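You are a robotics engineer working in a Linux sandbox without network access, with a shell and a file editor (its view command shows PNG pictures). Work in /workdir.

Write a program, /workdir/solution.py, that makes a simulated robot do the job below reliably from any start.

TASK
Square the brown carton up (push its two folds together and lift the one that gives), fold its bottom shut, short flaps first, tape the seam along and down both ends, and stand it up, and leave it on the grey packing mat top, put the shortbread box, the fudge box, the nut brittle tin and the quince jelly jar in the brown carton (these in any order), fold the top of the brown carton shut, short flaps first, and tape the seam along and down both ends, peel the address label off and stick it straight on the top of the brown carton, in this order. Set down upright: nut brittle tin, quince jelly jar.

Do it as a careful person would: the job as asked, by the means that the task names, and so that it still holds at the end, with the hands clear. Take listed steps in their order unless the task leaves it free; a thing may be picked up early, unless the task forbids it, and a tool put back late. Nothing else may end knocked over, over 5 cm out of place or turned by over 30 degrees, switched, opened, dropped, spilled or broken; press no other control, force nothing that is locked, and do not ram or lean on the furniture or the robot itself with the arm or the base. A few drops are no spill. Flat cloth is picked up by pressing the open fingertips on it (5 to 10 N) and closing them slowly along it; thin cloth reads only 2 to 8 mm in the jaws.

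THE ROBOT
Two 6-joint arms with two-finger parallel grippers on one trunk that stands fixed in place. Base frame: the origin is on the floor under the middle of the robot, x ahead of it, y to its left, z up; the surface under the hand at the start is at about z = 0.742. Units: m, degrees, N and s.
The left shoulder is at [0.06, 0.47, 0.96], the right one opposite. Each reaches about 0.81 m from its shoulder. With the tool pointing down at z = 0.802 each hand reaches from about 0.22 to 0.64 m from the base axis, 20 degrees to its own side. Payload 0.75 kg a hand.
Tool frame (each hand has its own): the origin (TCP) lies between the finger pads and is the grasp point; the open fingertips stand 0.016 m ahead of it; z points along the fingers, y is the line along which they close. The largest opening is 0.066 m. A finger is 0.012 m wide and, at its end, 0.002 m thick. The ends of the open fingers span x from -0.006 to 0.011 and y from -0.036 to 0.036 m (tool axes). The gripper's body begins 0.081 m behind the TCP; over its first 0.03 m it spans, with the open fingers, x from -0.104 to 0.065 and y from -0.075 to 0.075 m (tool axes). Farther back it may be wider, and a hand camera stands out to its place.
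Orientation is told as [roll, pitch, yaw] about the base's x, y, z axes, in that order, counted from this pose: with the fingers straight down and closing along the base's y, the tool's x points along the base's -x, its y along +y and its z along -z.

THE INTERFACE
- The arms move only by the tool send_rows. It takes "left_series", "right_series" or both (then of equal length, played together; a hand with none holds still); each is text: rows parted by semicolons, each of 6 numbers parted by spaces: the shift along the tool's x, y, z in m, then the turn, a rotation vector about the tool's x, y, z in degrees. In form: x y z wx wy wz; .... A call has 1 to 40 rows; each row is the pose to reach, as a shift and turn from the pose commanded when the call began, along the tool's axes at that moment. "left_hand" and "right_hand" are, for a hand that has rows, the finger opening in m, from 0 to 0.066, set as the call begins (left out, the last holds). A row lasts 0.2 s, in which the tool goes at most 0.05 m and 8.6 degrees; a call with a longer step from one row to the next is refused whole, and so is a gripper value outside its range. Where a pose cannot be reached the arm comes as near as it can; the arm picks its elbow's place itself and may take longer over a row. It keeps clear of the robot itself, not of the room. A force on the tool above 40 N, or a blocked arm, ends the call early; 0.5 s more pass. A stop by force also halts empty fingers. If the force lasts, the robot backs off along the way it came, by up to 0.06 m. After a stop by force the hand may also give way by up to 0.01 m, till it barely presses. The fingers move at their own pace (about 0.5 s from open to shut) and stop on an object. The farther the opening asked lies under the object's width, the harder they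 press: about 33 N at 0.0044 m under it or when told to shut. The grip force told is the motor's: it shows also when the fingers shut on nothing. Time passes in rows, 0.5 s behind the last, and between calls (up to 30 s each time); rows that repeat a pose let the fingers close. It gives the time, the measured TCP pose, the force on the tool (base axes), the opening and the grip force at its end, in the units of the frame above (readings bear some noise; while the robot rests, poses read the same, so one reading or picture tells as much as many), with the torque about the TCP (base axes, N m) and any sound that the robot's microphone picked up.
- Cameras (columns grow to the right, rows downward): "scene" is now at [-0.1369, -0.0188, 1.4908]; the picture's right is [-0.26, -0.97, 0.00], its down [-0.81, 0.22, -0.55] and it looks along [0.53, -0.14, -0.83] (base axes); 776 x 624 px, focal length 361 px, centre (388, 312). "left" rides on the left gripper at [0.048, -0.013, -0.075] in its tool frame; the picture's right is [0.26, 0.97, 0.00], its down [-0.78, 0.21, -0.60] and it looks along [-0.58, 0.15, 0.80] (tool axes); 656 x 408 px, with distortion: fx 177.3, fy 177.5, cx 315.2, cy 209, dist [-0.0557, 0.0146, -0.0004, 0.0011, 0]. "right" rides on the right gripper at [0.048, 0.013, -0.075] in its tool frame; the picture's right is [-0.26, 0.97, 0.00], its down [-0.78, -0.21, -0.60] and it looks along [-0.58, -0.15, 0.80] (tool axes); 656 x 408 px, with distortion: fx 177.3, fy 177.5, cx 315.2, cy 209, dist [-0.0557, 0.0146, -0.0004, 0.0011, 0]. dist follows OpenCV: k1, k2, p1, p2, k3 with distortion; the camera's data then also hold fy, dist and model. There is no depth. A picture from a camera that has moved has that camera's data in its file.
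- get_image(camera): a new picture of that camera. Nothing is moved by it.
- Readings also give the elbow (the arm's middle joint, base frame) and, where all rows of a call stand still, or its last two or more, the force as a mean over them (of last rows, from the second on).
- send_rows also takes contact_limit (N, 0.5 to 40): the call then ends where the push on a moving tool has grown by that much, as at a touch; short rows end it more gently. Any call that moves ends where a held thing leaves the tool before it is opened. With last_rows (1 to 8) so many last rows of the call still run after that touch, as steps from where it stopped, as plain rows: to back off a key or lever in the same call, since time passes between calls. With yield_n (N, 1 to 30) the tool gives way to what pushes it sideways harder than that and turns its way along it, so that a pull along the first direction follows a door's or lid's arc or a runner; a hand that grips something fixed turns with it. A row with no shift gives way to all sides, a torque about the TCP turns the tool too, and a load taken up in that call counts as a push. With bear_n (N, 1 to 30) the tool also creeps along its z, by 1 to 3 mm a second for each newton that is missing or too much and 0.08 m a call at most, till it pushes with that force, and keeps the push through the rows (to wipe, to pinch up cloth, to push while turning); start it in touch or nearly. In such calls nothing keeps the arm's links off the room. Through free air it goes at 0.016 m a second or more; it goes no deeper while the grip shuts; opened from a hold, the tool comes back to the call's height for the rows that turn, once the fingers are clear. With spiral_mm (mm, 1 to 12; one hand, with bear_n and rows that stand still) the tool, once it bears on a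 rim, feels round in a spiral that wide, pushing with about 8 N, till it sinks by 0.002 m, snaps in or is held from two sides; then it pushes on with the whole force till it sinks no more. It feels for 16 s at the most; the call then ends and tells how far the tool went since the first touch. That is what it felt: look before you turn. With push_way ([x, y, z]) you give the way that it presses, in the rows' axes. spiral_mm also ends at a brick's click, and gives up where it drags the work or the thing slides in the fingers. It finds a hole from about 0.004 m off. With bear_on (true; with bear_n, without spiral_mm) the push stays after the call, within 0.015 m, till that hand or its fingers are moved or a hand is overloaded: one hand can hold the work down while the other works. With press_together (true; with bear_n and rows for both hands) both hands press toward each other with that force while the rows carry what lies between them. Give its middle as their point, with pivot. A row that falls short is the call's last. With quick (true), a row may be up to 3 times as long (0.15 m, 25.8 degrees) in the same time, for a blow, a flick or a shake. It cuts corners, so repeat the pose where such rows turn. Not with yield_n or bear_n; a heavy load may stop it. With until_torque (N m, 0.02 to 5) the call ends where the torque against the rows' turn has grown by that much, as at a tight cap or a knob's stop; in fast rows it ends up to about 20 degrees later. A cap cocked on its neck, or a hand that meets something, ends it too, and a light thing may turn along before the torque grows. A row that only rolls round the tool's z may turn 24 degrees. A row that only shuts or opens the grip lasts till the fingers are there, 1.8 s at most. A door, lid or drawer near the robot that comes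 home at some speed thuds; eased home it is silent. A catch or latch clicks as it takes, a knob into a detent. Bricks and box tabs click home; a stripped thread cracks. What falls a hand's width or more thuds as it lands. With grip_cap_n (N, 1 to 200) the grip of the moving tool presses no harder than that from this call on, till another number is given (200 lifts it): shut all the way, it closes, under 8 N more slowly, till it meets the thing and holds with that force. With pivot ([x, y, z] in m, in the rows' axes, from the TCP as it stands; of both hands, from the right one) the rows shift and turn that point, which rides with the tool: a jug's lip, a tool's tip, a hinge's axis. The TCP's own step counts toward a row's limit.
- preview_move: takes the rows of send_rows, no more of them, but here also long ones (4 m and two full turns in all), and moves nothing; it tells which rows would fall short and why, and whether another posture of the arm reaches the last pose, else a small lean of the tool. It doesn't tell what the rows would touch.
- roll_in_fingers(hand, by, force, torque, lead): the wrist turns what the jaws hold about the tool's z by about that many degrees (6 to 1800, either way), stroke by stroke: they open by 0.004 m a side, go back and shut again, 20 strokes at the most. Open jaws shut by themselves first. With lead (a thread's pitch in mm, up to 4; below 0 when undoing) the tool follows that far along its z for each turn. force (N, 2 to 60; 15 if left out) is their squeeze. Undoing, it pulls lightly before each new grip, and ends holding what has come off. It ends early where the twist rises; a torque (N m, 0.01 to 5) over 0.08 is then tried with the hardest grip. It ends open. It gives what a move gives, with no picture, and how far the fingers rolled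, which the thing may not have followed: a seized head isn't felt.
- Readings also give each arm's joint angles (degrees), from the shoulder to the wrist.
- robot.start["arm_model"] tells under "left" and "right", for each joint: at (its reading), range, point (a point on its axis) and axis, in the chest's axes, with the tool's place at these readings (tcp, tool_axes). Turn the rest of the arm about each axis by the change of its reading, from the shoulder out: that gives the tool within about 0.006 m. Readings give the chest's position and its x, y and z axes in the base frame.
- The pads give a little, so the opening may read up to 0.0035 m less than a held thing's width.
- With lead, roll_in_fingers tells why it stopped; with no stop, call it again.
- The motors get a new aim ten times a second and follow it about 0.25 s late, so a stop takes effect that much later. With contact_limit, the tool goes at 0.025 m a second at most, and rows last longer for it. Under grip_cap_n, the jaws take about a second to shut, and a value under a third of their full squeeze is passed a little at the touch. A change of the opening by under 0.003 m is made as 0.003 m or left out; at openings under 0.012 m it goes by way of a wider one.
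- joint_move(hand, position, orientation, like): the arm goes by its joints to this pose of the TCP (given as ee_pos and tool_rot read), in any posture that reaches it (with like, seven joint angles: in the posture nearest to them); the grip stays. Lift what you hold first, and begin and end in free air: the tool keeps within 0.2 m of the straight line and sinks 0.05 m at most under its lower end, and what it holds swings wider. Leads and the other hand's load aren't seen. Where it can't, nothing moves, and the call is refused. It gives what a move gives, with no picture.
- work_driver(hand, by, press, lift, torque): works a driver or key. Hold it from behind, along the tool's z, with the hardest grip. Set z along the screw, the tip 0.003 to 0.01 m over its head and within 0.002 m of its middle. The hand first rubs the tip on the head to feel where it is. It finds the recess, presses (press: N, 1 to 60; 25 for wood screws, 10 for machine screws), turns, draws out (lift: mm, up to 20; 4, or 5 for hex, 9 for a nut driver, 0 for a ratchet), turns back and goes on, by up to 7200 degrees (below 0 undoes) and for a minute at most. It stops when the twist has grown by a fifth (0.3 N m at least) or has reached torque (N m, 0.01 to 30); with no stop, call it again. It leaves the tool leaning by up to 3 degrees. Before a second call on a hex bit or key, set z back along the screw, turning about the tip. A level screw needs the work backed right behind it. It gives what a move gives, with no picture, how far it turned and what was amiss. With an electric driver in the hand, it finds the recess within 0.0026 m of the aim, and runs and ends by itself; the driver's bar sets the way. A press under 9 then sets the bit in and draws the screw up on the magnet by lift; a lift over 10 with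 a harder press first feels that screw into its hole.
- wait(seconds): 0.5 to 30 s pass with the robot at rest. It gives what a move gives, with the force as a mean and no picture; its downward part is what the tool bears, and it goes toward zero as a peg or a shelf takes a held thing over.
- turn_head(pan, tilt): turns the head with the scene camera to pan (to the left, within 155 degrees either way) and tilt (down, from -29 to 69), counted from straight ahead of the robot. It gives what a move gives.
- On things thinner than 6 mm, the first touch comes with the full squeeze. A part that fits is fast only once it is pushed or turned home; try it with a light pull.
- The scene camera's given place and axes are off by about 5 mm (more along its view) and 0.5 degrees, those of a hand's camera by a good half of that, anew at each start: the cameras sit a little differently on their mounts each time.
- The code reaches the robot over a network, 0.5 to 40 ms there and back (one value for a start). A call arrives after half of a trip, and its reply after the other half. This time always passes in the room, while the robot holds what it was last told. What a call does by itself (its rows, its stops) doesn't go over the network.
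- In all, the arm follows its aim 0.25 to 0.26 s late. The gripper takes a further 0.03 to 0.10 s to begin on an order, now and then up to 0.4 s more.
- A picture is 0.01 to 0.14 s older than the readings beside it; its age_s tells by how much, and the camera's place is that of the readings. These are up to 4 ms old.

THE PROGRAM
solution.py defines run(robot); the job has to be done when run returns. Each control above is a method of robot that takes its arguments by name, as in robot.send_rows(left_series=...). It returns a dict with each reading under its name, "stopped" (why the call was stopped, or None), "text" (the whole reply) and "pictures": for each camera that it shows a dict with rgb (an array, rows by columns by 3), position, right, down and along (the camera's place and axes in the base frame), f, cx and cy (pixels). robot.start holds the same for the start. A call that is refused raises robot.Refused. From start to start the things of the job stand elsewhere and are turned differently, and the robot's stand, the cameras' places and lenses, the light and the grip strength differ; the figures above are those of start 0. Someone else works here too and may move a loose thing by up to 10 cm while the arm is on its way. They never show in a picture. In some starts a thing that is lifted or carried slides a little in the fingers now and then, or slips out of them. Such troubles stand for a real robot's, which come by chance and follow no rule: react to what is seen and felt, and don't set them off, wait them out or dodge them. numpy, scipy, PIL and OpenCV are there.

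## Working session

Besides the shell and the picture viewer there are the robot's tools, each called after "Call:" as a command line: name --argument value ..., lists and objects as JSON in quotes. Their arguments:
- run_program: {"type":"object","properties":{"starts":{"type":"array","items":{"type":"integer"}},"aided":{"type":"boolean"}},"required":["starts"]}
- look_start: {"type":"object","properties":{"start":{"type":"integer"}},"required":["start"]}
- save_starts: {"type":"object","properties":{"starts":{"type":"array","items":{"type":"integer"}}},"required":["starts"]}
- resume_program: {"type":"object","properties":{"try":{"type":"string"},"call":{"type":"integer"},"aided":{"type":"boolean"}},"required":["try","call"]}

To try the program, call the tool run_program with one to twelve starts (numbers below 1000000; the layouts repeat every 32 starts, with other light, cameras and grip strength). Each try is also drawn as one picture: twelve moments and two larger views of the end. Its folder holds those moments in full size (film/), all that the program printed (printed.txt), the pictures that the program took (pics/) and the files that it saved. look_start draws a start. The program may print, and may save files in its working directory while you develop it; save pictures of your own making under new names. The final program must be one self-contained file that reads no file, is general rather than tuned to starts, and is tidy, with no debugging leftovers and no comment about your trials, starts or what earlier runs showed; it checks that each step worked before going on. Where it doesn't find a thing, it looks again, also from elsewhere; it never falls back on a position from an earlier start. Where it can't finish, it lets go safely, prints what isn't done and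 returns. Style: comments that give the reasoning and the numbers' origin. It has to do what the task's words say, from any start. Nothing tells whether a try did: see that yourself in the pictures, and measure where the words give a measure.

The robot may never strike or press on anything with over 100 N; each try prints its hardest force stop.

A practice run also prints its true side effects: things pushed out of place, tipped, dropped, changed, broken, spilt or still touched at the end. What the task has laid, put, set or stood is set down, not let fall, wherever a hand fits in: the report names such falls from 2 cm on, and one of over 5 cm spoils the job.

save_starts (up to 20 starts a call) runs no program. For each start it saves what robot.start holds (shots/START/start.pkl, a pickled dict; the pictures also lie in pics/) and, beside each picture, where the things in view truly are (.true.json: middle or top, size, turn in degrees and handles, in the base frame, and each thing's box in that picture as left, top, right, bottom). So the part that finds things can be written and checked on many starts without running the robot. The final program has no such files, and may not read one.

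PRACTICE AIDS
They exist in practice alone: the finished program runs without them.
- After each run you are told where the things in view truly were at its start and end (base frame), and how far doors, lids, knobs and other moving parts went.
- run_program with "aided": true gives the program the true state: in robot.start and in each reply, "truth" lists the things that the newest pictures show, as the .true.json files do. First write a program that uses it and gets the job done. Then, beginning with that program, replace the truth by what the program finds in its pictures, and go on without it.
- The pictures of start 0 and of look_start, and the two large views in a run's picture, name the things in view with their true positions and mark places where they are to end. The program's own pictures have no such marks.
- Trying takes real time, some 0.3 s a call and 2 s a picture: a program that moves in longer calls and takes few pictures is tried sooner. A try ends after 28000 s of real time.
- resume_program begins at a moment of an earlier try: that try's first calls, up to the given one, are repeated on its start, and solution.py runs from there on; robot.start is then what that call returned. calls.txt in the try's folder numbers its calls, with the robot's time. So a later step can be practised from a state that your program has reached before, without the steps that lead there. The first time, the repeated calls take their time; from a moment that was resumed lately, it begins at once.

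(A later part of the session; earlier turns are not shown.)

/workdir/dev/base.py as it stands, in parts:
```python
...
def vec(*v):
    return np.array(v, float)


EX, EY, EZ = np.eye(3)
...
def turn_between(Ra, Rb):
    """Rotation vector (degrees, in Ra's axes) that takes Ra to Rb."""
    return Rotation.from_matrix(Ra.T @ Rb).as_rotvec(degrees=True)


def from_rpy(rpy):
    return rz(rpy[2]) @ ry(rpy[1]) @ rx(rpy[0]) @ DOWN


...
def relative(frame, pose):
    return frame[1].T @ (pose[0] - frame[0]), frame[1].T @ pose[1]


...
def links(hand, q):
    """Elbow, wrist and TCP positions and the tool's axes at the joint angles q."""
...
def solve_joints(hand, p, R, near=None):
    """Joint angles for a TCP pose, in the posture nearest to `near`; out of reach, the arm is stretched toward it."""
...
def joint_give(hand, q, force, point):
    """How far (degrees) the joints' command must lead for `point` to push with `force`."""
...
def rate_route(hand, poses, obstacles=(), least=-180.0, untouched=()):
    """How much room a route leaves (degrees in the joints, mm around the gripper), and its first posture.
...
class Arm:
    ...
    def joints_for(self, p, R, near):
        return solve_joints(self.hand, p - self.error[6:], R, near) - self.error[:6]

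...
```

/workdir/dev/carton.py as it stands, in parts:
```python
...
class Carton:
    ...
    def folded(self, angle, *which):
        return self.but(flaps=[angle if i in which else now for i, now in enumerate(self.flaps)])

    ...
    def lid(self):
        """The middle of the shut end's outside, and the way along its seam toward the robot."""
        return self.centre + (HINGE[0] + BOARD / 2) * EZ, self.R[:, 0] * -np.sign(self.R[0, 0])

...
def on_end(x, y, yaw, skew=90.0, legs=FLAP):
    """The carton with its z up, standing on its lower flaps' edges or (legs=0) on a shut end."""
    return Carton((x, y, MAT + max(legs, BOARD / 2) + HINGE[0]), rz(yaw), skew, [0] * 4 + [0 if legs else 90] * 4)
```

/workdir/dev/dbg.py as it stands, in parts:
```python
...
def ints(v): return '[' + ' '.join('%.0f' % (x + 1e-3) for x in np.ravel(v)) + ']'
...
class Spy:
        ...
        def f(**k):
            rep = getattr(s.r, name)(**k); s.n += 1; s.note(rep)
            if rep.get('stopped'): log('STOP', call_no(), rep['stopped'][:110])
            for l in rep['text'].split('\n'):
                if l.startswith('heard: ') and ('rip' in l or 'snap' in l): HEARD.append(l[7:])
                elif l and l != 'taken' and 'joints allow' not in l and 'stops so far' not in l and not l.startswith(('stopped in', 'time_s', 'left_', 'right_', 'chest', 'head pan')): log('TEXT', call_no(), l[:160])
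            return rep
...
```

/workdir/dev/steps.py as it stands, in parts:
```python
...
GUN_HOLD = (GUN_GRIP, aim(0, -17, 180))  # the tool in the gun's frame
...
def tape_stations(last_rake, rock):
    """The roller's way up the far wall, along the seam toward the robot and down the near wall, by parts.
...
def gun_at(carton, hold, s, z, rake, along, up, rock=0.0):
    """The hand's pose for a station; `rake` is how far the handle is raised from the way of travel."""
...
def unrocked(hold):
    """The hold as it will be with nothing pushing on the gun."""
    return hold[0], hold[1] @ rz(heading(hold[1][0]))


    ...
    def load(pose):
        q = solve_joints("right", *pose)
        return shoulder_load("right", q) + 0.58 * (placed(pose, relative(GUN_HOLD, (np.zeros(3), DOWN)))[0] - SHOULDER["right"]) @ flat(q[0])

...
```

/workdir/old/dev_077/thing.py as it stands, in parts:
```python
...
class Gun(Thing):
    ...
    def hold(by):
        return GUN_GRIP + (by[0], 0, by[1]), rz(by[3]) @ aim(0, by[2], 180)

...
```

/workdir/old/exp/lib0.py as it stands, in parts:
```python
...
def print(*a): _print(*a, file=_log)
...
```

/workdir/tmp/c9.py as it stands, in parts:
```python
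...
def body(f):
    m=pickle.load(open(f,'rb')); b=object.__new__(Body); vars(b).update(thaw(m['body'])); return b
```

```bash
cd /workdir && grep -H -E 'swung|st \[-138|st \[-126|TAPE|st \[127 -(4|14|26|38) .. -9' runs/081*/log.txt | sed -E 's/runs\/081_start//; s/\/log.txt//; s/ +/ /g' | cut -c1-150
```

```text
10:swung [-92 14] 27.1
10:#257 st [-138 -46 112 0 0] [-142 -1 -48 111 1] [-141 -0 -49 111 1] m0.35 F[-7 -0 -3] 
10:#259 st [-126 -4 112 4 0] [-127 18 -16 107 -2] [-127 20 -18 107 -2] m0.34 F[-7 0 -2] rip, rip
10:#295 st [127 -4 12 -9 -1] [128 -9 -37 23 3] [128 -6 -38 23 2] m0.33 F[-4 7 -8] rip
10:#297 st [127 -14 12 -9 -1] [128 -5 -45 23 3] [128 -2 -47 24 2] m0.33 F[-5 -2 -2] 
10:#299 st [127 -26 15 -9 -1] [128 -6 -54 26 3] [128 -3 -55 26 2] m0.33 F[-4 4 -0] 
10:#301 st [127 -38 19 -9 -1] [128 -4 -64 29 3] [127 -3 -65 29 3] m0.33 F[-4 4 -1] 
10:#314 TAPE scene ..#############
10:#318 TAPE hand ###############
10:swung [-87 17] 26.9
10:#644 st [-138 -46 112 0 0] [-139 -0 -45 112 1] [-139 1 -46 112 1] m0.33 F[-5 -1 -1] 
10:#646 st [-126 -4 112 4 0] [-128 28 -19 104 -5] [-128 27 -20 105 -5] m0.32 F[-6 -1 -1] rip
10:#683 st [127 -4 20 -9 -1] [125 -2 -31 31 2] [125 -0 -33 31 1] m0.32 F[-3 1 -7] rip
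10:#685 st [127 -14 20 -9 -1] [126 -6 -45 33 2] [126 -4 -48 34 2] m0.31 F[-3 -1 0] rip
10:#687 st [127 -26 23 -9 -1] [128 -3 -54 36 2] [126 -2 -55 35 2] m0.32 F[-5 -2 -1] 
10:#689 st [127 -38 27 -9 -1] [127 -4 -67 40 3] [124 -3 -66 38 3] m0.32 F[-3 3 -1] 
10:#702 TAPE scene ..#############
10:#706 TAPE hand ###############
11:swung [-91 22] 25.6
11:#238 st [-138 -46 112 0 0] [-140 -1 -44 112 1] [-140 -1 -48 112 1] m0.32 F[-8 -2 -2] 
11:#240 st [-126 -4 112 4 0] [-127 20 -17 107 -3] [-127 20 -20 107 -3] m0.33 F[-7 -2 -3] rip, rip
11:#275 st [127 -4 12 -9 -1] [130 -2 -45 26 3] [127 -2 -46 25 3] m0.33 F[-4 6 -8] rip
11:#277 st [127 -14 12 -9 -1] [131 -6 -58 27 6] [127 -5 -58 27 6] m0.35 F[-4 -3 -2] 
11:#279 st [127 -26 15 -9 -1] [130 -4 -66 30 5] [128 -4 -67 30 5] m0.36 F[-4 -2 -1] 
11:#281 st [127 -38 19 -9 -1] [130 -4 -75 33 5] [127 -3 -75 33 5] m0.37 F[-3 4 1] 
11:#294 TAPE scene ..#############
11:#298 TAPE hand ###############
11:swung [-90 22] 27.5
11:#608 st [-138 -46 112 0 0] [-139 2 -44 112 0] [-138 1 -46 112 0] m0.33 F[-7 -1 1] 
11:#610 st [-126 -4 112 4 0] [-131 25 -21 105 -5] [-130 26 -23 105 -5] m0.33 F[-6 -2 -1] rip, snap, rip, snap, rip
11:#644 st [127 -4 20 -9 -1] [127 -0 -42 33 2] [123 2 -42 32 2] m0.35 F[-3 6 -10] rip
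11:#646 st [127 -14 20 -9 -1] [127 -9 -55 35 5] [123 -9 -56 34 5] m0.37 F[-4 -3 -1] rip
11:#648 st [127 -26 23 -9 -1] [127 -5 -61 36 5] [124 -4 -62 36 4] m0.37 F[-2 -2 0] 
11:#650 st [127 -38 27 -9 -1] [127 -4 -70 40 5] [123 -1 -70 40 4] m0.37 F[-2 4 -2] 
11:#663 TAPE scene ..#############
11:#667 TAPE hand ###############
16:swung None 32.9
16:swung [-90 22] 32.5
16:#291 st [-138 -46 112 0 0] [-138 -1 -45 112 1] [-138 0 -46 112 1] m0.36 F[-6 -1 -2] 
16:#293 st [-126 -4 112 4 0] [-127 8 -13 107 -0] [-128 9 -14 107 0] m0.33 F[-7 -1 -2] rip, rip
16:#328 st [127 -4 12 -9 -1] [128 -5 -17 17 2] [125 -6 -17 17 2] m0.34 F[-6 10 -8] 
16:#330 st [127 -14 12 -9 -1] [128 -3 -26 18 3] [125 -2 -25 17 2] m0.35 F[-8 -2 -1] rip
16:#332 st [127 -26 15 -9 -1] [128 0 -36 21 3] [126 1 -37 21 3] m0.35 F[-6 3 -0] 
16:#334 st [127 -38 19 -9 -1] [127 -1 -52 26 3] [126 -0 -53 26 3] m0.34 F[-6 5 0] rip
16:#347 TAPE scene ..#############
16:#351 TAPE hand ###############
16:swung None 33.0
16:swung [-91 25] 32.4
16:#666 st [-138 -46 112 0 0] [-136 -0 -45 113 1] [-136 1 -47 113 1] m0.36 F[-6 -1 -1] 
16:#668 st [-126 -4 112 4 0] [-128 26 -18 105 -4] [-129 27 -20 105 -4] m0.36 F[-6 -1 -1] rip, rip
16:#703 st [127 -4 20 -9 -1] [128 -3 -30 30 2] [126 -2 -32 30 2] m0.35 F[-3 6 -9] rip
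16:#705 st [127 -14 20 -9 -1] [128 -7 -43 32 3] [125 -7 -43 31 4] m0.36 F[-5 -1 -0] rip
16:#707 st [127 -26 23 -9 -1] [128 -5 -51 34 4] [125 -3 -51 33 3] m0.37 F[-5 -1 -1] snap, rip
16:#709 st [127 -38 27 -9 -1] [128 -0 -58 37 3] [125 1 -59 37 3] m0.37 F[-4 2 -1] 
16:#722 TAPE scene ..#############
16:#726 TAPE hand ###############
19:swung [-93 16] 25.1
19:#293 st [-138 -46 112 0 0] [-140 -0 -46 111 1] [-140 1 -49 111 1] m0.36 F[-6 -1 -1] 
19:#295 st [-126 -4 112 4 0] [-128 19 -19 105 -2] [-128 23 -22 105 -2] m0.35 F[-5 -2 -3] rip, rip
19:#331 st [127 -4 12 -9 -1] [128 -2 -46 26 2] [126 0 -45 25 2] m0.35 F[-2 8 -7] rip
19:#333 st [127 -14 12 -9 -1] [129 -5 -57 26 4] [127 -0 -56 26 3] m0.35 F[-5 3 -2] 
19:#335 st [127 -26 15 -9 -1] [128 -2 -64 28 3] [127 1 -64 28 3] m0.35 F[-3 3 -1] 
19:#337 st [127 -38 19 -9 -1] [128 -2 -76 32 4] [126 3 -74 31 3] m0.35 F[-1 9 -8] 
19:#350 TAPE scene ..#############
19:#354 TAPE hand ###############
19:swung [-91 23] 25.4
19:#669 st [-138 -46 112 0 0] [-140 -3 -46 112 1] [-138 -3 -49 112 1] m0.35 F[0 -0 -1] 
19:#671 st [-126 -4 112 4 0] [-128 34 -19 105 -7] [-128 37 -22 105 -7] m0.33 F[-5 -1 -1] rip, snap, rip, snap, rip
19:#705 st [127 -4 20 -9 -1] [127 1 -40 33 2] [126 0 -41 32 2] m0.36 F[-4 5 -9] rip
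19:#707 st [127 -14 20 -9 -1] [126 -12 -56 35 4] [126 -15 -56 35 5] m0.38 F[-3 -3 -1] 
19:#709 st [127 -26 23 -9 -1] [127 -6 -61 36 4] [125 -5 -62 36 4] m0.37 F[-4 -3 -1] 
19:#711 st [127 -38 27 -9 -1] [126 -6 -69 40 4] [124 -5 -69 39 4] m0.39 F[-2 4 -0] 
19:#724 TAPE scene ..#############
19:#728 TAPE hand .##############
19:#732 TAPE hand .##############
19:swung [-91 23] 24.7
19:#765 st [-138 -46 112 0 0] [-142 -0 -46 111 1] [-139 -2 -49 112 1] m0.35 F[-6 -2 -1] 
19:#767 st [-126 -4 112 4 0] [-130 36 -19 105 -7] [-129 39 -21 105 -6] m0.33 F[-6 -1 -1] rip, snap, rip, snap, rip
19:#802 st [127 -4 20 -9 -1] [126 -0 -37 32 2] [125 1 -37 32 2] m0.38 F[-3 2 -7] 
19:#804 st [127 -14 20 -9 -1] [126 -8 -51 34 3] [125 -9 -51 33 4] m0.37 F[-3 -3 -2] rip
19:#806 st [127 -26 23 -9 -1] [126 -5 -57 35 3] [126 -3 -58 35 3] m0.38 F[-4 -2 -1] 
19:#808 st [127 -38 27 -9 -1] [125 -2 -66 38 3] [124 -6 -67 38 4] m0.37 F[-2 6 -6] 
19:#821 TAPE scene ..#############
19:#825 TAPE hand .##############
19:#829 TAPE hand .##############
19:swung [-92 19] 24.6
19:#865 st [-138 -46 112 0 0] [-139 -1 -46 112 1] [-136 -1 -48 113 1] m0.36 F[-2 0 -6] 
19:#867 st [-126 -4 112 4 0] [-129 29 -21 105 -5] [-129 31 -24 105 -5] m0.37 F[-5 -1 -2] rip
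19:#901 st [127 -4 20 -9 -1] [125 1 -40 32 1] [123 0 -39 32 2] m0.32 F[-2 7 -8] 
19:#903 st [127 -14 20 -9 -1] [125 -9 -52 34 3] [126 -12 -54 35 4] m0.34 F[-3 -3 -2] 
19:#905 st [127 -26 23 -9 -1] [125 -3 -57 35 3] [126 -8 -60 36 4] m0.35 F[-3 -2 -1] 
19:#907 st [127 -38 27 -9 -1] [124 -6 -70 39 3] [125 -8 -71 39 4] m0.38 F[-1 7 -9] 
19:#920 TAPE scene ..#############
19:#924 TAPE hand .##############
19:#928 TAPE hand .##############
21:swung [-88 20] 29.5
21:#279 st [-138 -46 112 0 0] [-139 -8 -47 112 1] [-137 -7 -49 112 1] m0.34 F[-8 -1 -3] 
21:#281 st [-126 -4 112 4 0] [-128 6 -15 107 -0] [-126 6 -19 107 -1] m0.33 F[-6 -2 -2] rip, rip
21:#316 st [127 -4 12 -9 -1] [127 -11 -29 20 2] [129 -13 -35 20 2] m0.33 F[-3 6 -9] rip
21:#318 st [127 -14 12 -9 -1] [127 -4 -38 21 4] [129 -7 -44 21 3] m0.32 F[-6 -1 -2] rip
21:#320 st [127 -26 15 -9 -1] [127 -3 -47 24 4] [127 -4 -53 24 3] m0.30 F[-4 5 -0] 
21:#322 st [127 -38 19 -9 -1] [128 -4 -61 29 4] [128 -6 -66 28 4] m0.32 F[-4 3 -1] 
21:#335 TAPE scene ..#############
21:#339 TAPE hand ###############
```

```bash
cd /workdir && cat tmp/c7.py; ls runs/081_start{10,11,16,19}/views/*tape_hand*
```

```text
exec(open('/workdir/tmp/V.py').read().split("if __name__")[0])
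ims=[];names=[]
for p in sys.argv[1:]:
  for f in sorted(glob.glob('/workdir/runs/'+p)):
    v,d=load(f); c=d['data'][0]
    pts=[s[0] for s in tape_spots(c)[:2]]
    u=v.project(np.array(pts)).mean(0)
    im=picture(v,None,3,points=pts)
    x,y=int(u[0]*3),int(u[1]*3); im=cv2.copyMakeBorder(im,200,200,200,200,0)
    ims.append(im[y+200-140:y+200+140,x+200-170:x+200+170]); names.append(f.split('runs/')[1].replace('views/','').replace('_tape_hand.pkl',''))
sheet(ims,4,names)
runs/081_start10/views/0318_tape_hand.pkl
runs/081_start10/views/0706_tape_hand.pkl
runs/081_start11/views/0298_tape_hand.pkl
runs/081_start11/views/0667_tape_hand.pkl
runs/081_start16/views/0351_tape_hand.pkl
runs/081_start16/views/0726_tape_hand.pkl
runs/081_start19/views/0354_tape_hand.pkl
runs/081_start19/views/0728_tape_hand.pkl
runs/081_start19/views/0732_tape_hand.pkl
runs/081_start19/views/0825_tape_hand.pkl
runs/081_start19/views/0829_tape_hand.pkl
runs/081_start19/views/0924_tape_hand.pkl
runs/081_start19/views/0928_tape_hand.pkl
```

```bash
cd /workdir && python3 tmp/c7.py '081_start10/views/*tape_hand*' '081_start11/views/*tape_hand*' '081_start16/views/*tape_hand*' '081_start19/views/0354*tape_hand*' '081_start19/views/0728*tape_hand*' '081_start19/views/0825*tape_hand*' '081_start19/views/0924*tape_hand*' '081_start21/views/*tape_hand*' && cat runs/081_start19/printed.txt | tail; cat tmp/V.py | head -40
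```

```text
Could not fold the bottom's short flaps: stopped in row 9 (right hand): the force on the tool passed its limit at 42 N (the readings are from after the stop); the commanded pose is now the measured one.
Could not shut and tape the top: the strip of tape has a gap.
Could not shut and tape the top: the strip of tape has a gap.
The tape may be short in places.
Could not stick the label on: the label feeder is not where it was.
Could not stick the label on: the label feeder is not where it was.
import os, sys, glob
os.makedirs('/workdir/tmp/v', exist_ok=True); CWD = os.getcwd(); os.chdir('/workdir/tmp/v')
for _f in 'base carton see find thing dbg steps pack main'.split() + os.environ.get('EXTRA', '').split():
    exec(compile(open('/workdir/dev/%s.py' % _f).read(), _f, 'exec'))
os.chdir('/workdir')
def load(f):
    d = pickle.load(open(f, 'rb')); v = object.__new__(View)
    v.rgb = np.float32(cv2.imdecode(d['png'], 1)[:, :, ::-1]); v.pose, v.focal, v.middle = d['pose'], d['focal'], d['middle']
    v.free = np.float32(np.unpackbits(d['free'])[:v.rgb.shape[0] * v.rgb.shape[1]].reshape(v.rgb.shape[:2]))
    d['data'] = thaw(d['data']); d['carton'] = thaw(d['carton']); return v, d
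def picture(v, box=None, scale=2, cartons=(), points=()):
    im = cv2.resize(np.uint8(v.rgb[:, :, ::-1]), None, fx=scale, fy=scale, interpolation=cv2.INTER_CUBIC)
    for c, col in zip(cartons, ((0, 255, 0), (255, 0, 255), (255, 255, 0))):
        for p in v.project(seen_edges(c.boards(), v.pose[0])[0]): cv2.circle(im, tuple(np.int32((p + .5) * scale).tolist()), 1, col, -1)
    for p in points: cv2.circle(im, tuple(np.int32((v.project(p) + .5) * scale).tolist()), 1, (255, 0, 0), -1)
    return im if box is None else im[int(box[1] * scale):int(box[3] * scale), int(box[0] * scale):int(box[2] * scale)]
def sheet(ims, cols, names=None, out='/workdir/tmp/m.png'):
    h, w = max(i.shape[0] for i in ims), max(i.shape[1] for i in ims); S = np.zeros((h * -(-len(ims) // cols), w * cols, 3), np.uint8)
    for k, i in enumerate(ims):
        y, x = k // cols * h, k % cols * w; S[y:y + i.shape[0], x:x + i.shape[1]] = i
        if names: cv2.putText(S, str(names[k]), (x + 3, y + 14), 0, .5, (0, 0, 0), 3); cv2.putText(S, str(names[k]), (x + 3, y + 14), 0, .5, (255, 255, 255), 1)
    cv2.imwrite(out, S)
if __name__ == '__main__':
    fs = [f for p in sys.argv[1:] for f in sorted(glob.glob('/workdir/runs/' + p))]; ims = []
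    for f in fs:
        v, d = load(f); ims.append(picture(v, (230, 130, 680, 420), 1.4) if v.rgb.shape[1] > 700 else picture(v, None, 0.96))
    sheet(ims, 2 if len(ims) > 1 else 1, [f.split('runs/')[1].replace('views/', '') for f in fs])
```

View /workdir/tmp/m.png

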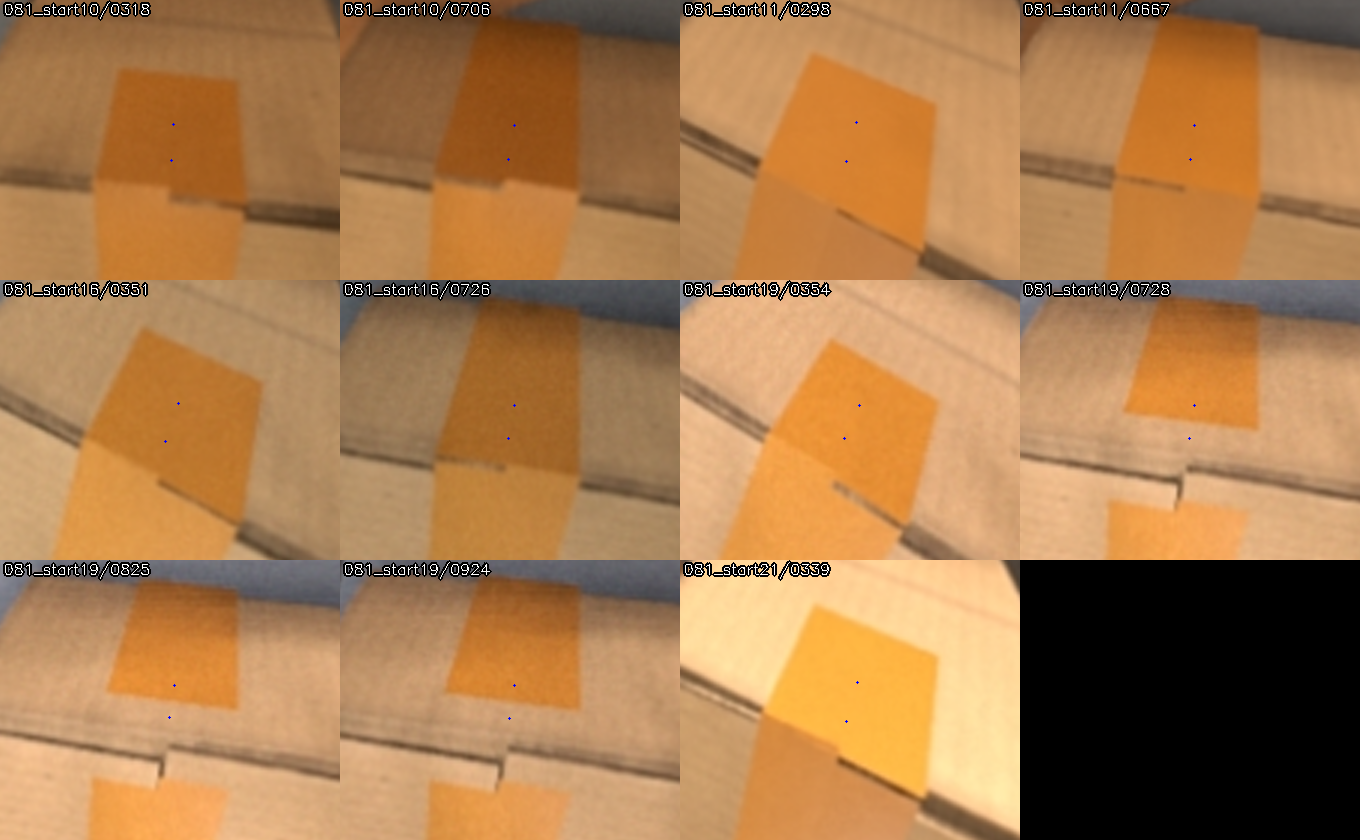

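```bash
cd /workdir && cat tmp/c9.py; cat > tmp/d1.py <<'E'
exec(open('/workdir/tmp/c9.py').read())
for name,c,q0 in (('bottom19',on_end(.444,-.105,-42).folded(90,0,1,2,3),None),('bottom21',on_end(.451,-.107,-32).folded(90,0,1,2,3),None),('bottom10',on_end(.439,-.171,-32).folded(90,0,1,2,3),None),('top',on_end(.453,-.145,-37,legs=0).folded(90,0,1,2,3),None)):
    top,seam=c.lid(); across=np.cross(seam,EZ)
    parts=tape_stations(20,20)
    print(name)
    poses=[gun_at(c,GUN_HOLD,*s) for p in parts.values() for s in p]
    m,q=rate_route('right',poses)
    for k,s in enumerate([s for p in parts.values() for s in p]):
        p,R,push=gun_at(c,GUN_HOLD,*s)
        q=solve_joints('right',p,R,q)
        if k in (2,3,4,5,10,14,18,25,27):
            lead=joint_give('right',q,R@push[0],p+R@push[1])
            P,RR=links('right',q+lead)[2:]
            d=P+RR@push[1]-(p+R@push[1])
            print(np.round(s,3),ints(q),'lead',lead.round(1),'d s/lat/z',ints(1000*vec(d@seam,d@across,d[2])))
E
python3 tmp/d1.py
```

```text
exec(open('/workdir/tmp/V.py').read().split("if __name__")[0])
def body(f):
    m=pickle.load(open(f,'rb')); b=object.__new__(Body); vars(b).update(thaw(m['body'])); return b
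bottom19
[ -0.126  -0.046 112.      4.      1.   ] [12 29 104 -31 -64 46] lead [ 1.4 -0.   0.1 -0.3 -0.3  2. ] d s/lat/z [19 3 4]
[ -0.126  -0.046 114.      7.      2.      5.   ] [14 27 105 -29 -62 52] lead [ 2.5 -0.1  0.1 -0.5 -0.5  3.5] d s/lat/z [33 4 8]
[ -0.126  -0.002 114.      7.      2.     16.   ] [15 21 104 -28 -52 64] lead [ 2.5 -0.1  0.  -0.1 -0.5  3.1] d s/lat/z [30 3 10]
[ -0.126  -0.004 112.      4.      0.   ] [12 24 102 -33 -59 50] lead [ 1.4  0.   0.1 -0.4 -0.2  1.8] d s/lat/z [19 3 2]
[ -0.1     0.012  62.      1.    -10.   ] [32 11 116 -29 -57 -6] lead [ 0.4  0.6  0.6 -0.4  1.3  2.2] d s/lat/z [9 -6 -16]
[ -0.058   0.012  62.      1.    -10.   ] [38 9 118 -21 -55 -12] lead [0.4 0.6 0.5 0.1 1.3 2.2] d s/lat/z [9 -7 -16]
[  0.06    0.012  46.769   1.    -10.   ] [65 13 117 6 -53 -49] lead [0.4 0.6 0.5 2.4 1.3 3.3] d s/lat/z [10 -10 -21]
[ 0.126 -0.004 20.    -9.    -1.   ] [78 25 110 18 -52 -84] lead [-3.2  0.1  0.2  2.5 -0.  -1.8] d s/lat/z [-36 -2 -3]
[ 0.126 -0.026 23.    -9.    -1.   ] [78 27 111 17 -55 -79] lead [-3.2  0.1  0.2  2.6  0.  -2. ] d s/lat/z [-37 -3 -2]
bottom21
[ -0.126  -0.046 112.      4.      1.   ] [12 37 88 -44 -63 59] lead [ 1.4 -0.   0.1 -0.  -0.3  2. ] d s/lat/z [19 6 4]
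[ -0.126  -0.046 114.      7.      2.      5.   ] [13 35 90 -42 -61 64] lead [ 2.4 -0.1  0.1 -0.  -0.6  3.5] d s/lat/z [32 8 9]
[ -0.126  -0.002 114.      7.      2.     16.   ] [13 29 90 -42 -53 78] lead [ 2.4 -0.1  0.1  0.3 -0.6  3.1] d s/lat/z [29 8 11]
[ -0.126  -0.004 112.      4.      0.   ] [12 32 87 -46 -59 63] lead [ 1.4  0.   0.1 -0.2 -0.3  1.8] d s/lat/z [18 5 2]
[ -0.1     0.012  62.      1.    -10.   ] [27 15 110 -44 -62 7] lead [ 0.3  0.6  0.6 -1.5  1.1  2.2] d s/lat/z [10 -6 -17]
[ -0.058   0.012  62.      1.    -10.   ] [33 12 115 -38 -60 2] lead [ 0.3  0.6  0.6 -1.1  1.2  2.2] d s/lat/z [10 -6 -16]
[  0.06    0.012  46.769   1.    -10.   ] [58 9 124 -13 -56 -34] lead [0.3 0.6 0.5 1.4 1.3 3.3] d s/lat/z [10 -8 -19]
[ 0.126 -0.004 20.    -9.    -1.   ] [75 18 122 1 -56 -72] lead [-3.1  0.1  0.1  2.7  0.2 -1.8] d s/lat/z [-35 -8 -2]
[ 0.126 -0.026 23.    -9.    -1.   ] [75 21 123 1 -60 -68] lead [-3.1  0.1  0.1  2.8  0.3 -2. ] d s/lat/z [-36 -8 -1]
bottom10
[ -0.126  -0.046 112.      4.      1.   ] [4 33 95 -49 -70 61] lead [ 1.2 -0.   0.1 -0.3 -0.4  2. ] d s/lat/z [16 5 3]
[ -0.126  -0.046 114.      7.      2.      5.   ] [5 32 97 -47 -68 67] lead [ 2.1 -0.1  0.1 -0.4 -0.6  3.5] d s/lat/z [28 7 7]
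[ -0.126  -0.002 114.      7.      2.     16.   ] [6 25 97 -48 -60 82] lead [ 2.1 -0.1  0.1 -0.  -0.7  3.1] d s/lat/z [25 7 9]
[ -0.126  -0.004 112.      4.      0.   ] [4 29 93 -51 -66 66] lead [ 1.2  0.   0.1 -0.5 -0.3  1.8] d s/lat/z [16 4 2]
[ -0.1     0.012  62.      1.    -10.   ] [18 9 118 -50 -69 10] lead [ 0.3  0.6  0.5 -2.1  1.1  2.2] d s/lat/z [10 -6 -16]
[ -0.058   0.012  62.      1.    -10.   ] [24 5 124 -45 -67 5] lead [ 0.3  0.5  0.5 -1.7  1.2  2.2] d s/lat/z [10 -6 -15]
[  0.06    0.012  46.769   1.    -10.   ] [53 -0 136 -18 -60 -32] lead [0.3 0.5 0.5 0.9 1.3 3.3] d s/lat/z [10 -7 -18]
[ 0.126 -0.004 20.    -9.    -1.   ] [74 10 136 0 -62 -71] lead [-2.7  0.1  0.1  3.1  0.3 -1.8] d s/lat/z [-31 -10 -2]
[ 0.126 -0.026 23.    -9.    -1.   ] [73 13 137 -0 -66 -68] lead [-2.7  0.1  0.1  3.2  0.3 -2. ] d s/lat/z [-32 -10 -1]
top
[ -0.126  -0.046 112.      4.      1.   ] [7 42 96 -40 -73 49] lead [ 1.3 -0.   0.1 -0.6 -0.3  2. ] d s/lat/z [19 4 3]
[ -0.126  -0.046 114.      7.      2.      5.   ] [8 40 99 -38 -71 55] lead [ 2.3 -0.   0.1 -1.1 -0.5  3.5] d s/lat/z [32 5 6]
[ -0.126  -0.002 114.      7.      2.     16.   ] [9 33 101 -37 -64 68] lead [ 2.3 -0.1  0.1 -0.8 -0.5  3.1] d s/lat/z [29 4 7]
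[ -0.126  -0.004 112.      4.      0.   ] [7 36 97 -41 -69 53] lead [ 1.3  0.   0.1 -0.8 -0.2  1.8] d s/lat/z [18 3 1]
[ -0.1     0.012  62.      1.    -10.   ] [23 20 119 -38 -73 -5] lead [ 0.3  0.6  0.5 -1.3  1.3  2.2] d s/lat/z [11 -7 -15]
[ -0.058   0.012  62.      1.    -10.   ] [29 18 124 -32 -72 -9] lead [ 0.3  0.6  0.5 -0.9  1.3  2.2] d s/lat/z [11 -7 -15]
[  0.06    0.012  46.769   1.    -10.   ] [57 18 130 -8 -71 -40] lead [0.3 0.5 0.4 1.  1.3 3.3] d s/lat/z [9 -8 -17]
[ 0.126 -0.004 20.    -9.    -1.   ] [75 29 125 6 -70 -73] lead [-3.   0.1  0.2  3.6  0.2 -1.8] d s/lat/z [-37 -10 -2]
[ 0.126 -0.026 23.    -9.    -1.   ] [74 32 124 5 -73 -70] lead [-3.   0.1  0.2  3.7  0.2 -2. ] d s/lat/z [-38 -10 -1]
```

```bash
cd /workdir && grep -n -E '^ *(66[6-9]|67[0-3])\b' runs/081_start19/calls.txt | cut -c1-260; ls runs/081_start19/pics | sed -n '150,160p'; ls runs/081_start19/pics | wc -l; cat runs/081_start19/pics/$(ls runs/081_start19/pics | grep right.json | head -1) | head -c 700
```

```text
666:666 1148.2 s send_rows
667:667 1148.2 s get_image
668:668 1151.2 s send_rows
669:669 1151.2 s get_image
670:670 1156.4 s send_rows
671:671 1156.5 s get_image
672:672 1162.0 s send_rows
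673:673 1162.0 s get_image
347_right.png
351_right.json
351_right.png
353_right.json
353_right.png
355_right.json
355_right.png
358_right.json
358_right.png
360_right.json
360_right.png
466
{"position": [0.2205, -0.0898, 1.1437], "right": [0.2507, 0.968, -0.0138], "down": [0.7795, -0.1933, 0.5959], "along": [0.5741, -0.1601, -0.803], "f": 177.3, "cx": 315.2, "cy": 209.0, "fy": 177.5, "dist": [-0.0557, 0.0146, -0.0004, 0.0011, 0], "model": "radial", "age_s": 0.026}
```

```bash
cd /workdir && sed -n 1,60p dev/see.py | grep -n -E 'CAMERA|PARK' ; cat > tmp/d2.py <<'E'
exec(open('/workdir/tmp/c9.py').read())
J0=json.load(open('/workdir/start0/pics/000_right.json'))
def cam(j): return vec(*j['position']),np.column_stack([j['right'],j['down'],j['along']])
mount=relative((vec(0.2755,-0.0842,1.057),from_rpy([-0.8,0.4,0.3])),cam(J0))
def tcp(run,n):
    c=cam(json.load(open('/workdir/runs/%s/pics/%03d_right.json'%(run,n)))); R=c[1]@mount[1].T; R=Rotation.from_matrix(R).as_matrix(); return c[0]-R@mount[0],R
for run,mk,n,c,rock in (('081_start19','mark_10',671,on_end(.453,-.145,143,legs=0),20),('081_start19','mark_5',295,on_end(.444,-.105,-42),20),('081_start21','mark_5',281,on_end(.451,-.107,-32),15),('081_start16','mark_10',668,on_end(.450,-.146,142,legs=0),11),('081_start16','mark_5',293,on_end(.450,-.106,-36),11)):
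    b=body('/workdir/runs/%s/%s.pkl'%(run,mk)); arm=b.arm['right']; print(run,n,'err',arm.error.round(3))
    parts=tape_stations(20,rock); top,seam=c.lid(); across=np.cross(seam,EZ)
    for k,st in ((n-2,parts['approach'][-1]),(n,parts['far wall'][-1]),(n+2,parts['corner'][-1])):
        v,d=load(glob.glob('/workdir/runs/%s/views/%04d_hold.pkl'%(run,k))[0]); hold=d['data'][0]
        vv,dd=load(glob.glob('/workdir/runs/%s/views/%04d_hold.pkl'%(run,k-2))[0]); prev=unrocked(dd['data'][0])
        p,R=tcp(run,k); q=solve_joints('right',p,R,vec(10,30,100,-40,-70,50))
        want=gun_at(c,prev,*st); qw=arm.joints_for(*want[:2],q)
        print('  ',k,'q',q.round(1),'minus wanted',(q-qw).round(1),'hold',ints(1000*hold[0]),ints(turn_between(GUN_HOLD[1],hold[1])))
E
python3 tmp/d2.py
```

```text
081_start19 671 err [-1.301 -0.407 -0.527  5.021 -0.894  0.38  -0.    -0.003 -0.004]Traceback (most recent call last):
  File "/workdir/tmp/d2.py", line 13, in <module>
    p,R=tcp(run,k); q=solve_joints('right',p,R,vec(10,30,100,-40,-70,50))
        ~~~^^^^^^^
  File "/workdir/tmp/d2.py", line 6, in tcp
    c=cam(json.load(open('/workdir/runs/%s/pics/%03d_right.json'%(run,n)))); R=c[1]@mount[1].T; R=Rotation.from_matrix(R).as_matrix(); return c[0]-R@mount[0],R
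                    ~~~~^^^^^^^^^^^^^^^^^^^^^^^^^^^^^^^^^^^^^^^^^^^^^^^^^
FileNotFoundError: [Errno 2] No such file or directory: '/workdir/runs/081_start19/pics/669_right.json'
```

```bash
cd /workdir && ls runs/081_start19/pics | grep json | tr '\n' ' ' | cut -c1-1500; echo; grep -n get_image runs/081_start19/calls.txt | awk '{print $1}' | cut -d: -f1 | tr '\n' ' ' | cut -c1-1200
```

```text
000_left.json 000_right.json 000_scene.json 005_scene.json 008_left.json 012_left.json 015_left.json 019_left.json 023_left.json 026_left.json 030_left.json 034_left.json 038_left.json 043_right.json 046_right.json 050_right.json 054_right.json 057_right.json 061_right.json 064_right.json 067_scene.json 068_scene.json 073_scene.json 080_scene.json 083_scene.json 091_scene.json 094_scene.json 1000_scene.json 1024_scene.json 1026_scene.json 1028_scene.json 1031_right.json 1033_right.json 114_scene.json 128_scene.json 137_scene.json 146_scene.json 155_scene.json 160_scene.json 165_scene.json 174_scene.json 179_scene.json 183_scene.json 192_scene.json 193_scene.json 196_scene.json 205_scene.json 210_right.json 213_right.json 222_scene.json 230_scene.json 233_scene.json 245_scene.json 248_scene.json 259_scene.json 263_scene.json 287_scene.json 294_scene.json 297_right.json 299_right.json 308_right.json 310_right.json 317_right.json 320_right.json 322_right.json 326_right.json 328_right.json 330_right.json 332_right.json 335_right.json 339_right.json 341_right.json 343_right.json 345_right.json 347_right.json 351_right.json 353_right.json 355_right.json 358_right.json 360_right.json 362_right.json 364_right.json 366_right.json 380_scene.json 383_right.json 388_scene.json 395_scene.json 399_scene.json 411_scene.json 415_scene.json 423_scene.json 428_scene.json 437_scene.json 441_scene.json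 451_scene.json 455_scene.json 464_scene.json 466_scene.json 469_left.json 474_left.json 484_sc

4 7 10 13 16 19 22 25 28 31 35 38 41 44 47 50 53 55 56 60 66 69 76 79 97 109 117 125 133 138 143 151 156 160 169 170 173 181 186 189 197 205 208 220 223 234 238 261 268 271 273 282 284 290 293 295 299 301 303 305 307 311 313 315 317 319 323 325 327 329 331 333 335 337 350 353 358 365 369 381 385 393 398 407 411 421 425 434 436 439 444 454 457 460 473 477 479 492 495 498 508 512 515 527 530 532 543 547 550 562 565 567 579 581 584 593 597 605 609 617 621 643 646 649 659 661 667 669 671 673 675 677 679 681 685 687 689 691 693 697 699 701 703 705 707 709 711 724 727 731 733 734 735 741 744 746 756 758 762 765 767 770 772 774 776 778 782 784 786 788 790 794 796 798 800 802 804 806 808 821 824 828 830 831 832 839 842 844 853 855 861 865 867 869 871 873 875 877 881 883 885 887 889 893 895 897 899 901 903 905 907 920 923 927 932 933 938 939 942 943 948 949 952 962 963 987 989 991 994 996 
```

```bash
cd /workdir && python3 - <<'E'
s=open('tmp/d2.py').read()
s=s.replace("""    c=cam(json.load(open('/workdir/runs/%s/pics/%03d_right.json'%(run,n))));""","""    calls=[int(l.split()[0]) for l in open('/workdir/runs/%s/calls.txt'%run) if 'get_image' in l]
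    pics=sorted([f for f in os.listdir('/workdir/runs/%s/pics'%run) if f.endswith('.json') and 'true' not in f and not f.startswith('000')],key=lambda f:int(f.split('_')[0])); assert len(calls)==len(pics),(len(calls),len(pics))
    c=cam(json.load(open('/workdir/runs/%s/pics/%s'%(run,pics[calls.index(n)]))));""")
open('tmp/d2.py','w').write(s)
E
python3 tmp/d2.py
```

```text
081_start19 671 err [-1.301 -0.407 -0.527  5.021 -0.894  0.38  -0.    -0.003 -0.004]
   669 q [  8.6  46.9  91.2 -40.1 -74.3  48.1] minus wanted [ 0.1  0.2 -1.2 -0.8  1.7  0.9] hold [-93 -25 -5] [0 -6 0]
   671 q [ 11.5  39.6  95.2 -39.8 -71.1  50.7] minus wanted [ 1.6  0.5 -1.5 -1.2  1.5  2.5] hold [-100 -25 -6] [2 2 8]
   673 q [ 24.6  16.  120.  -43.6 -65.1  -0.3] minus wanted [-1.  -1.1  1.  -1.9  0.6  3.2] hold [-100 -25 -5] [-1 7 1]
081_start19 295 err [-1.301 -0.407 -0.527  5.021 -0.894  0.38  -0.    -0.003 -0.004]Traceback (most recent call last):
  File "/workdir/tmp/d2.py", line 14, in <module>
    vv,dd=load(glob.glob('/workdir/runs/%s/views/%04d_hold.pkl'%(run,k-2))[0]); prev=unrocked(dd['data'][0])
               ~~~~~~~~~~~~~~~~~~~~~~~~~~~~~~~~~~~~~~~~~~~~~~~~~~~~~~~~~~~^^^
IndexError: list index out of range
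```

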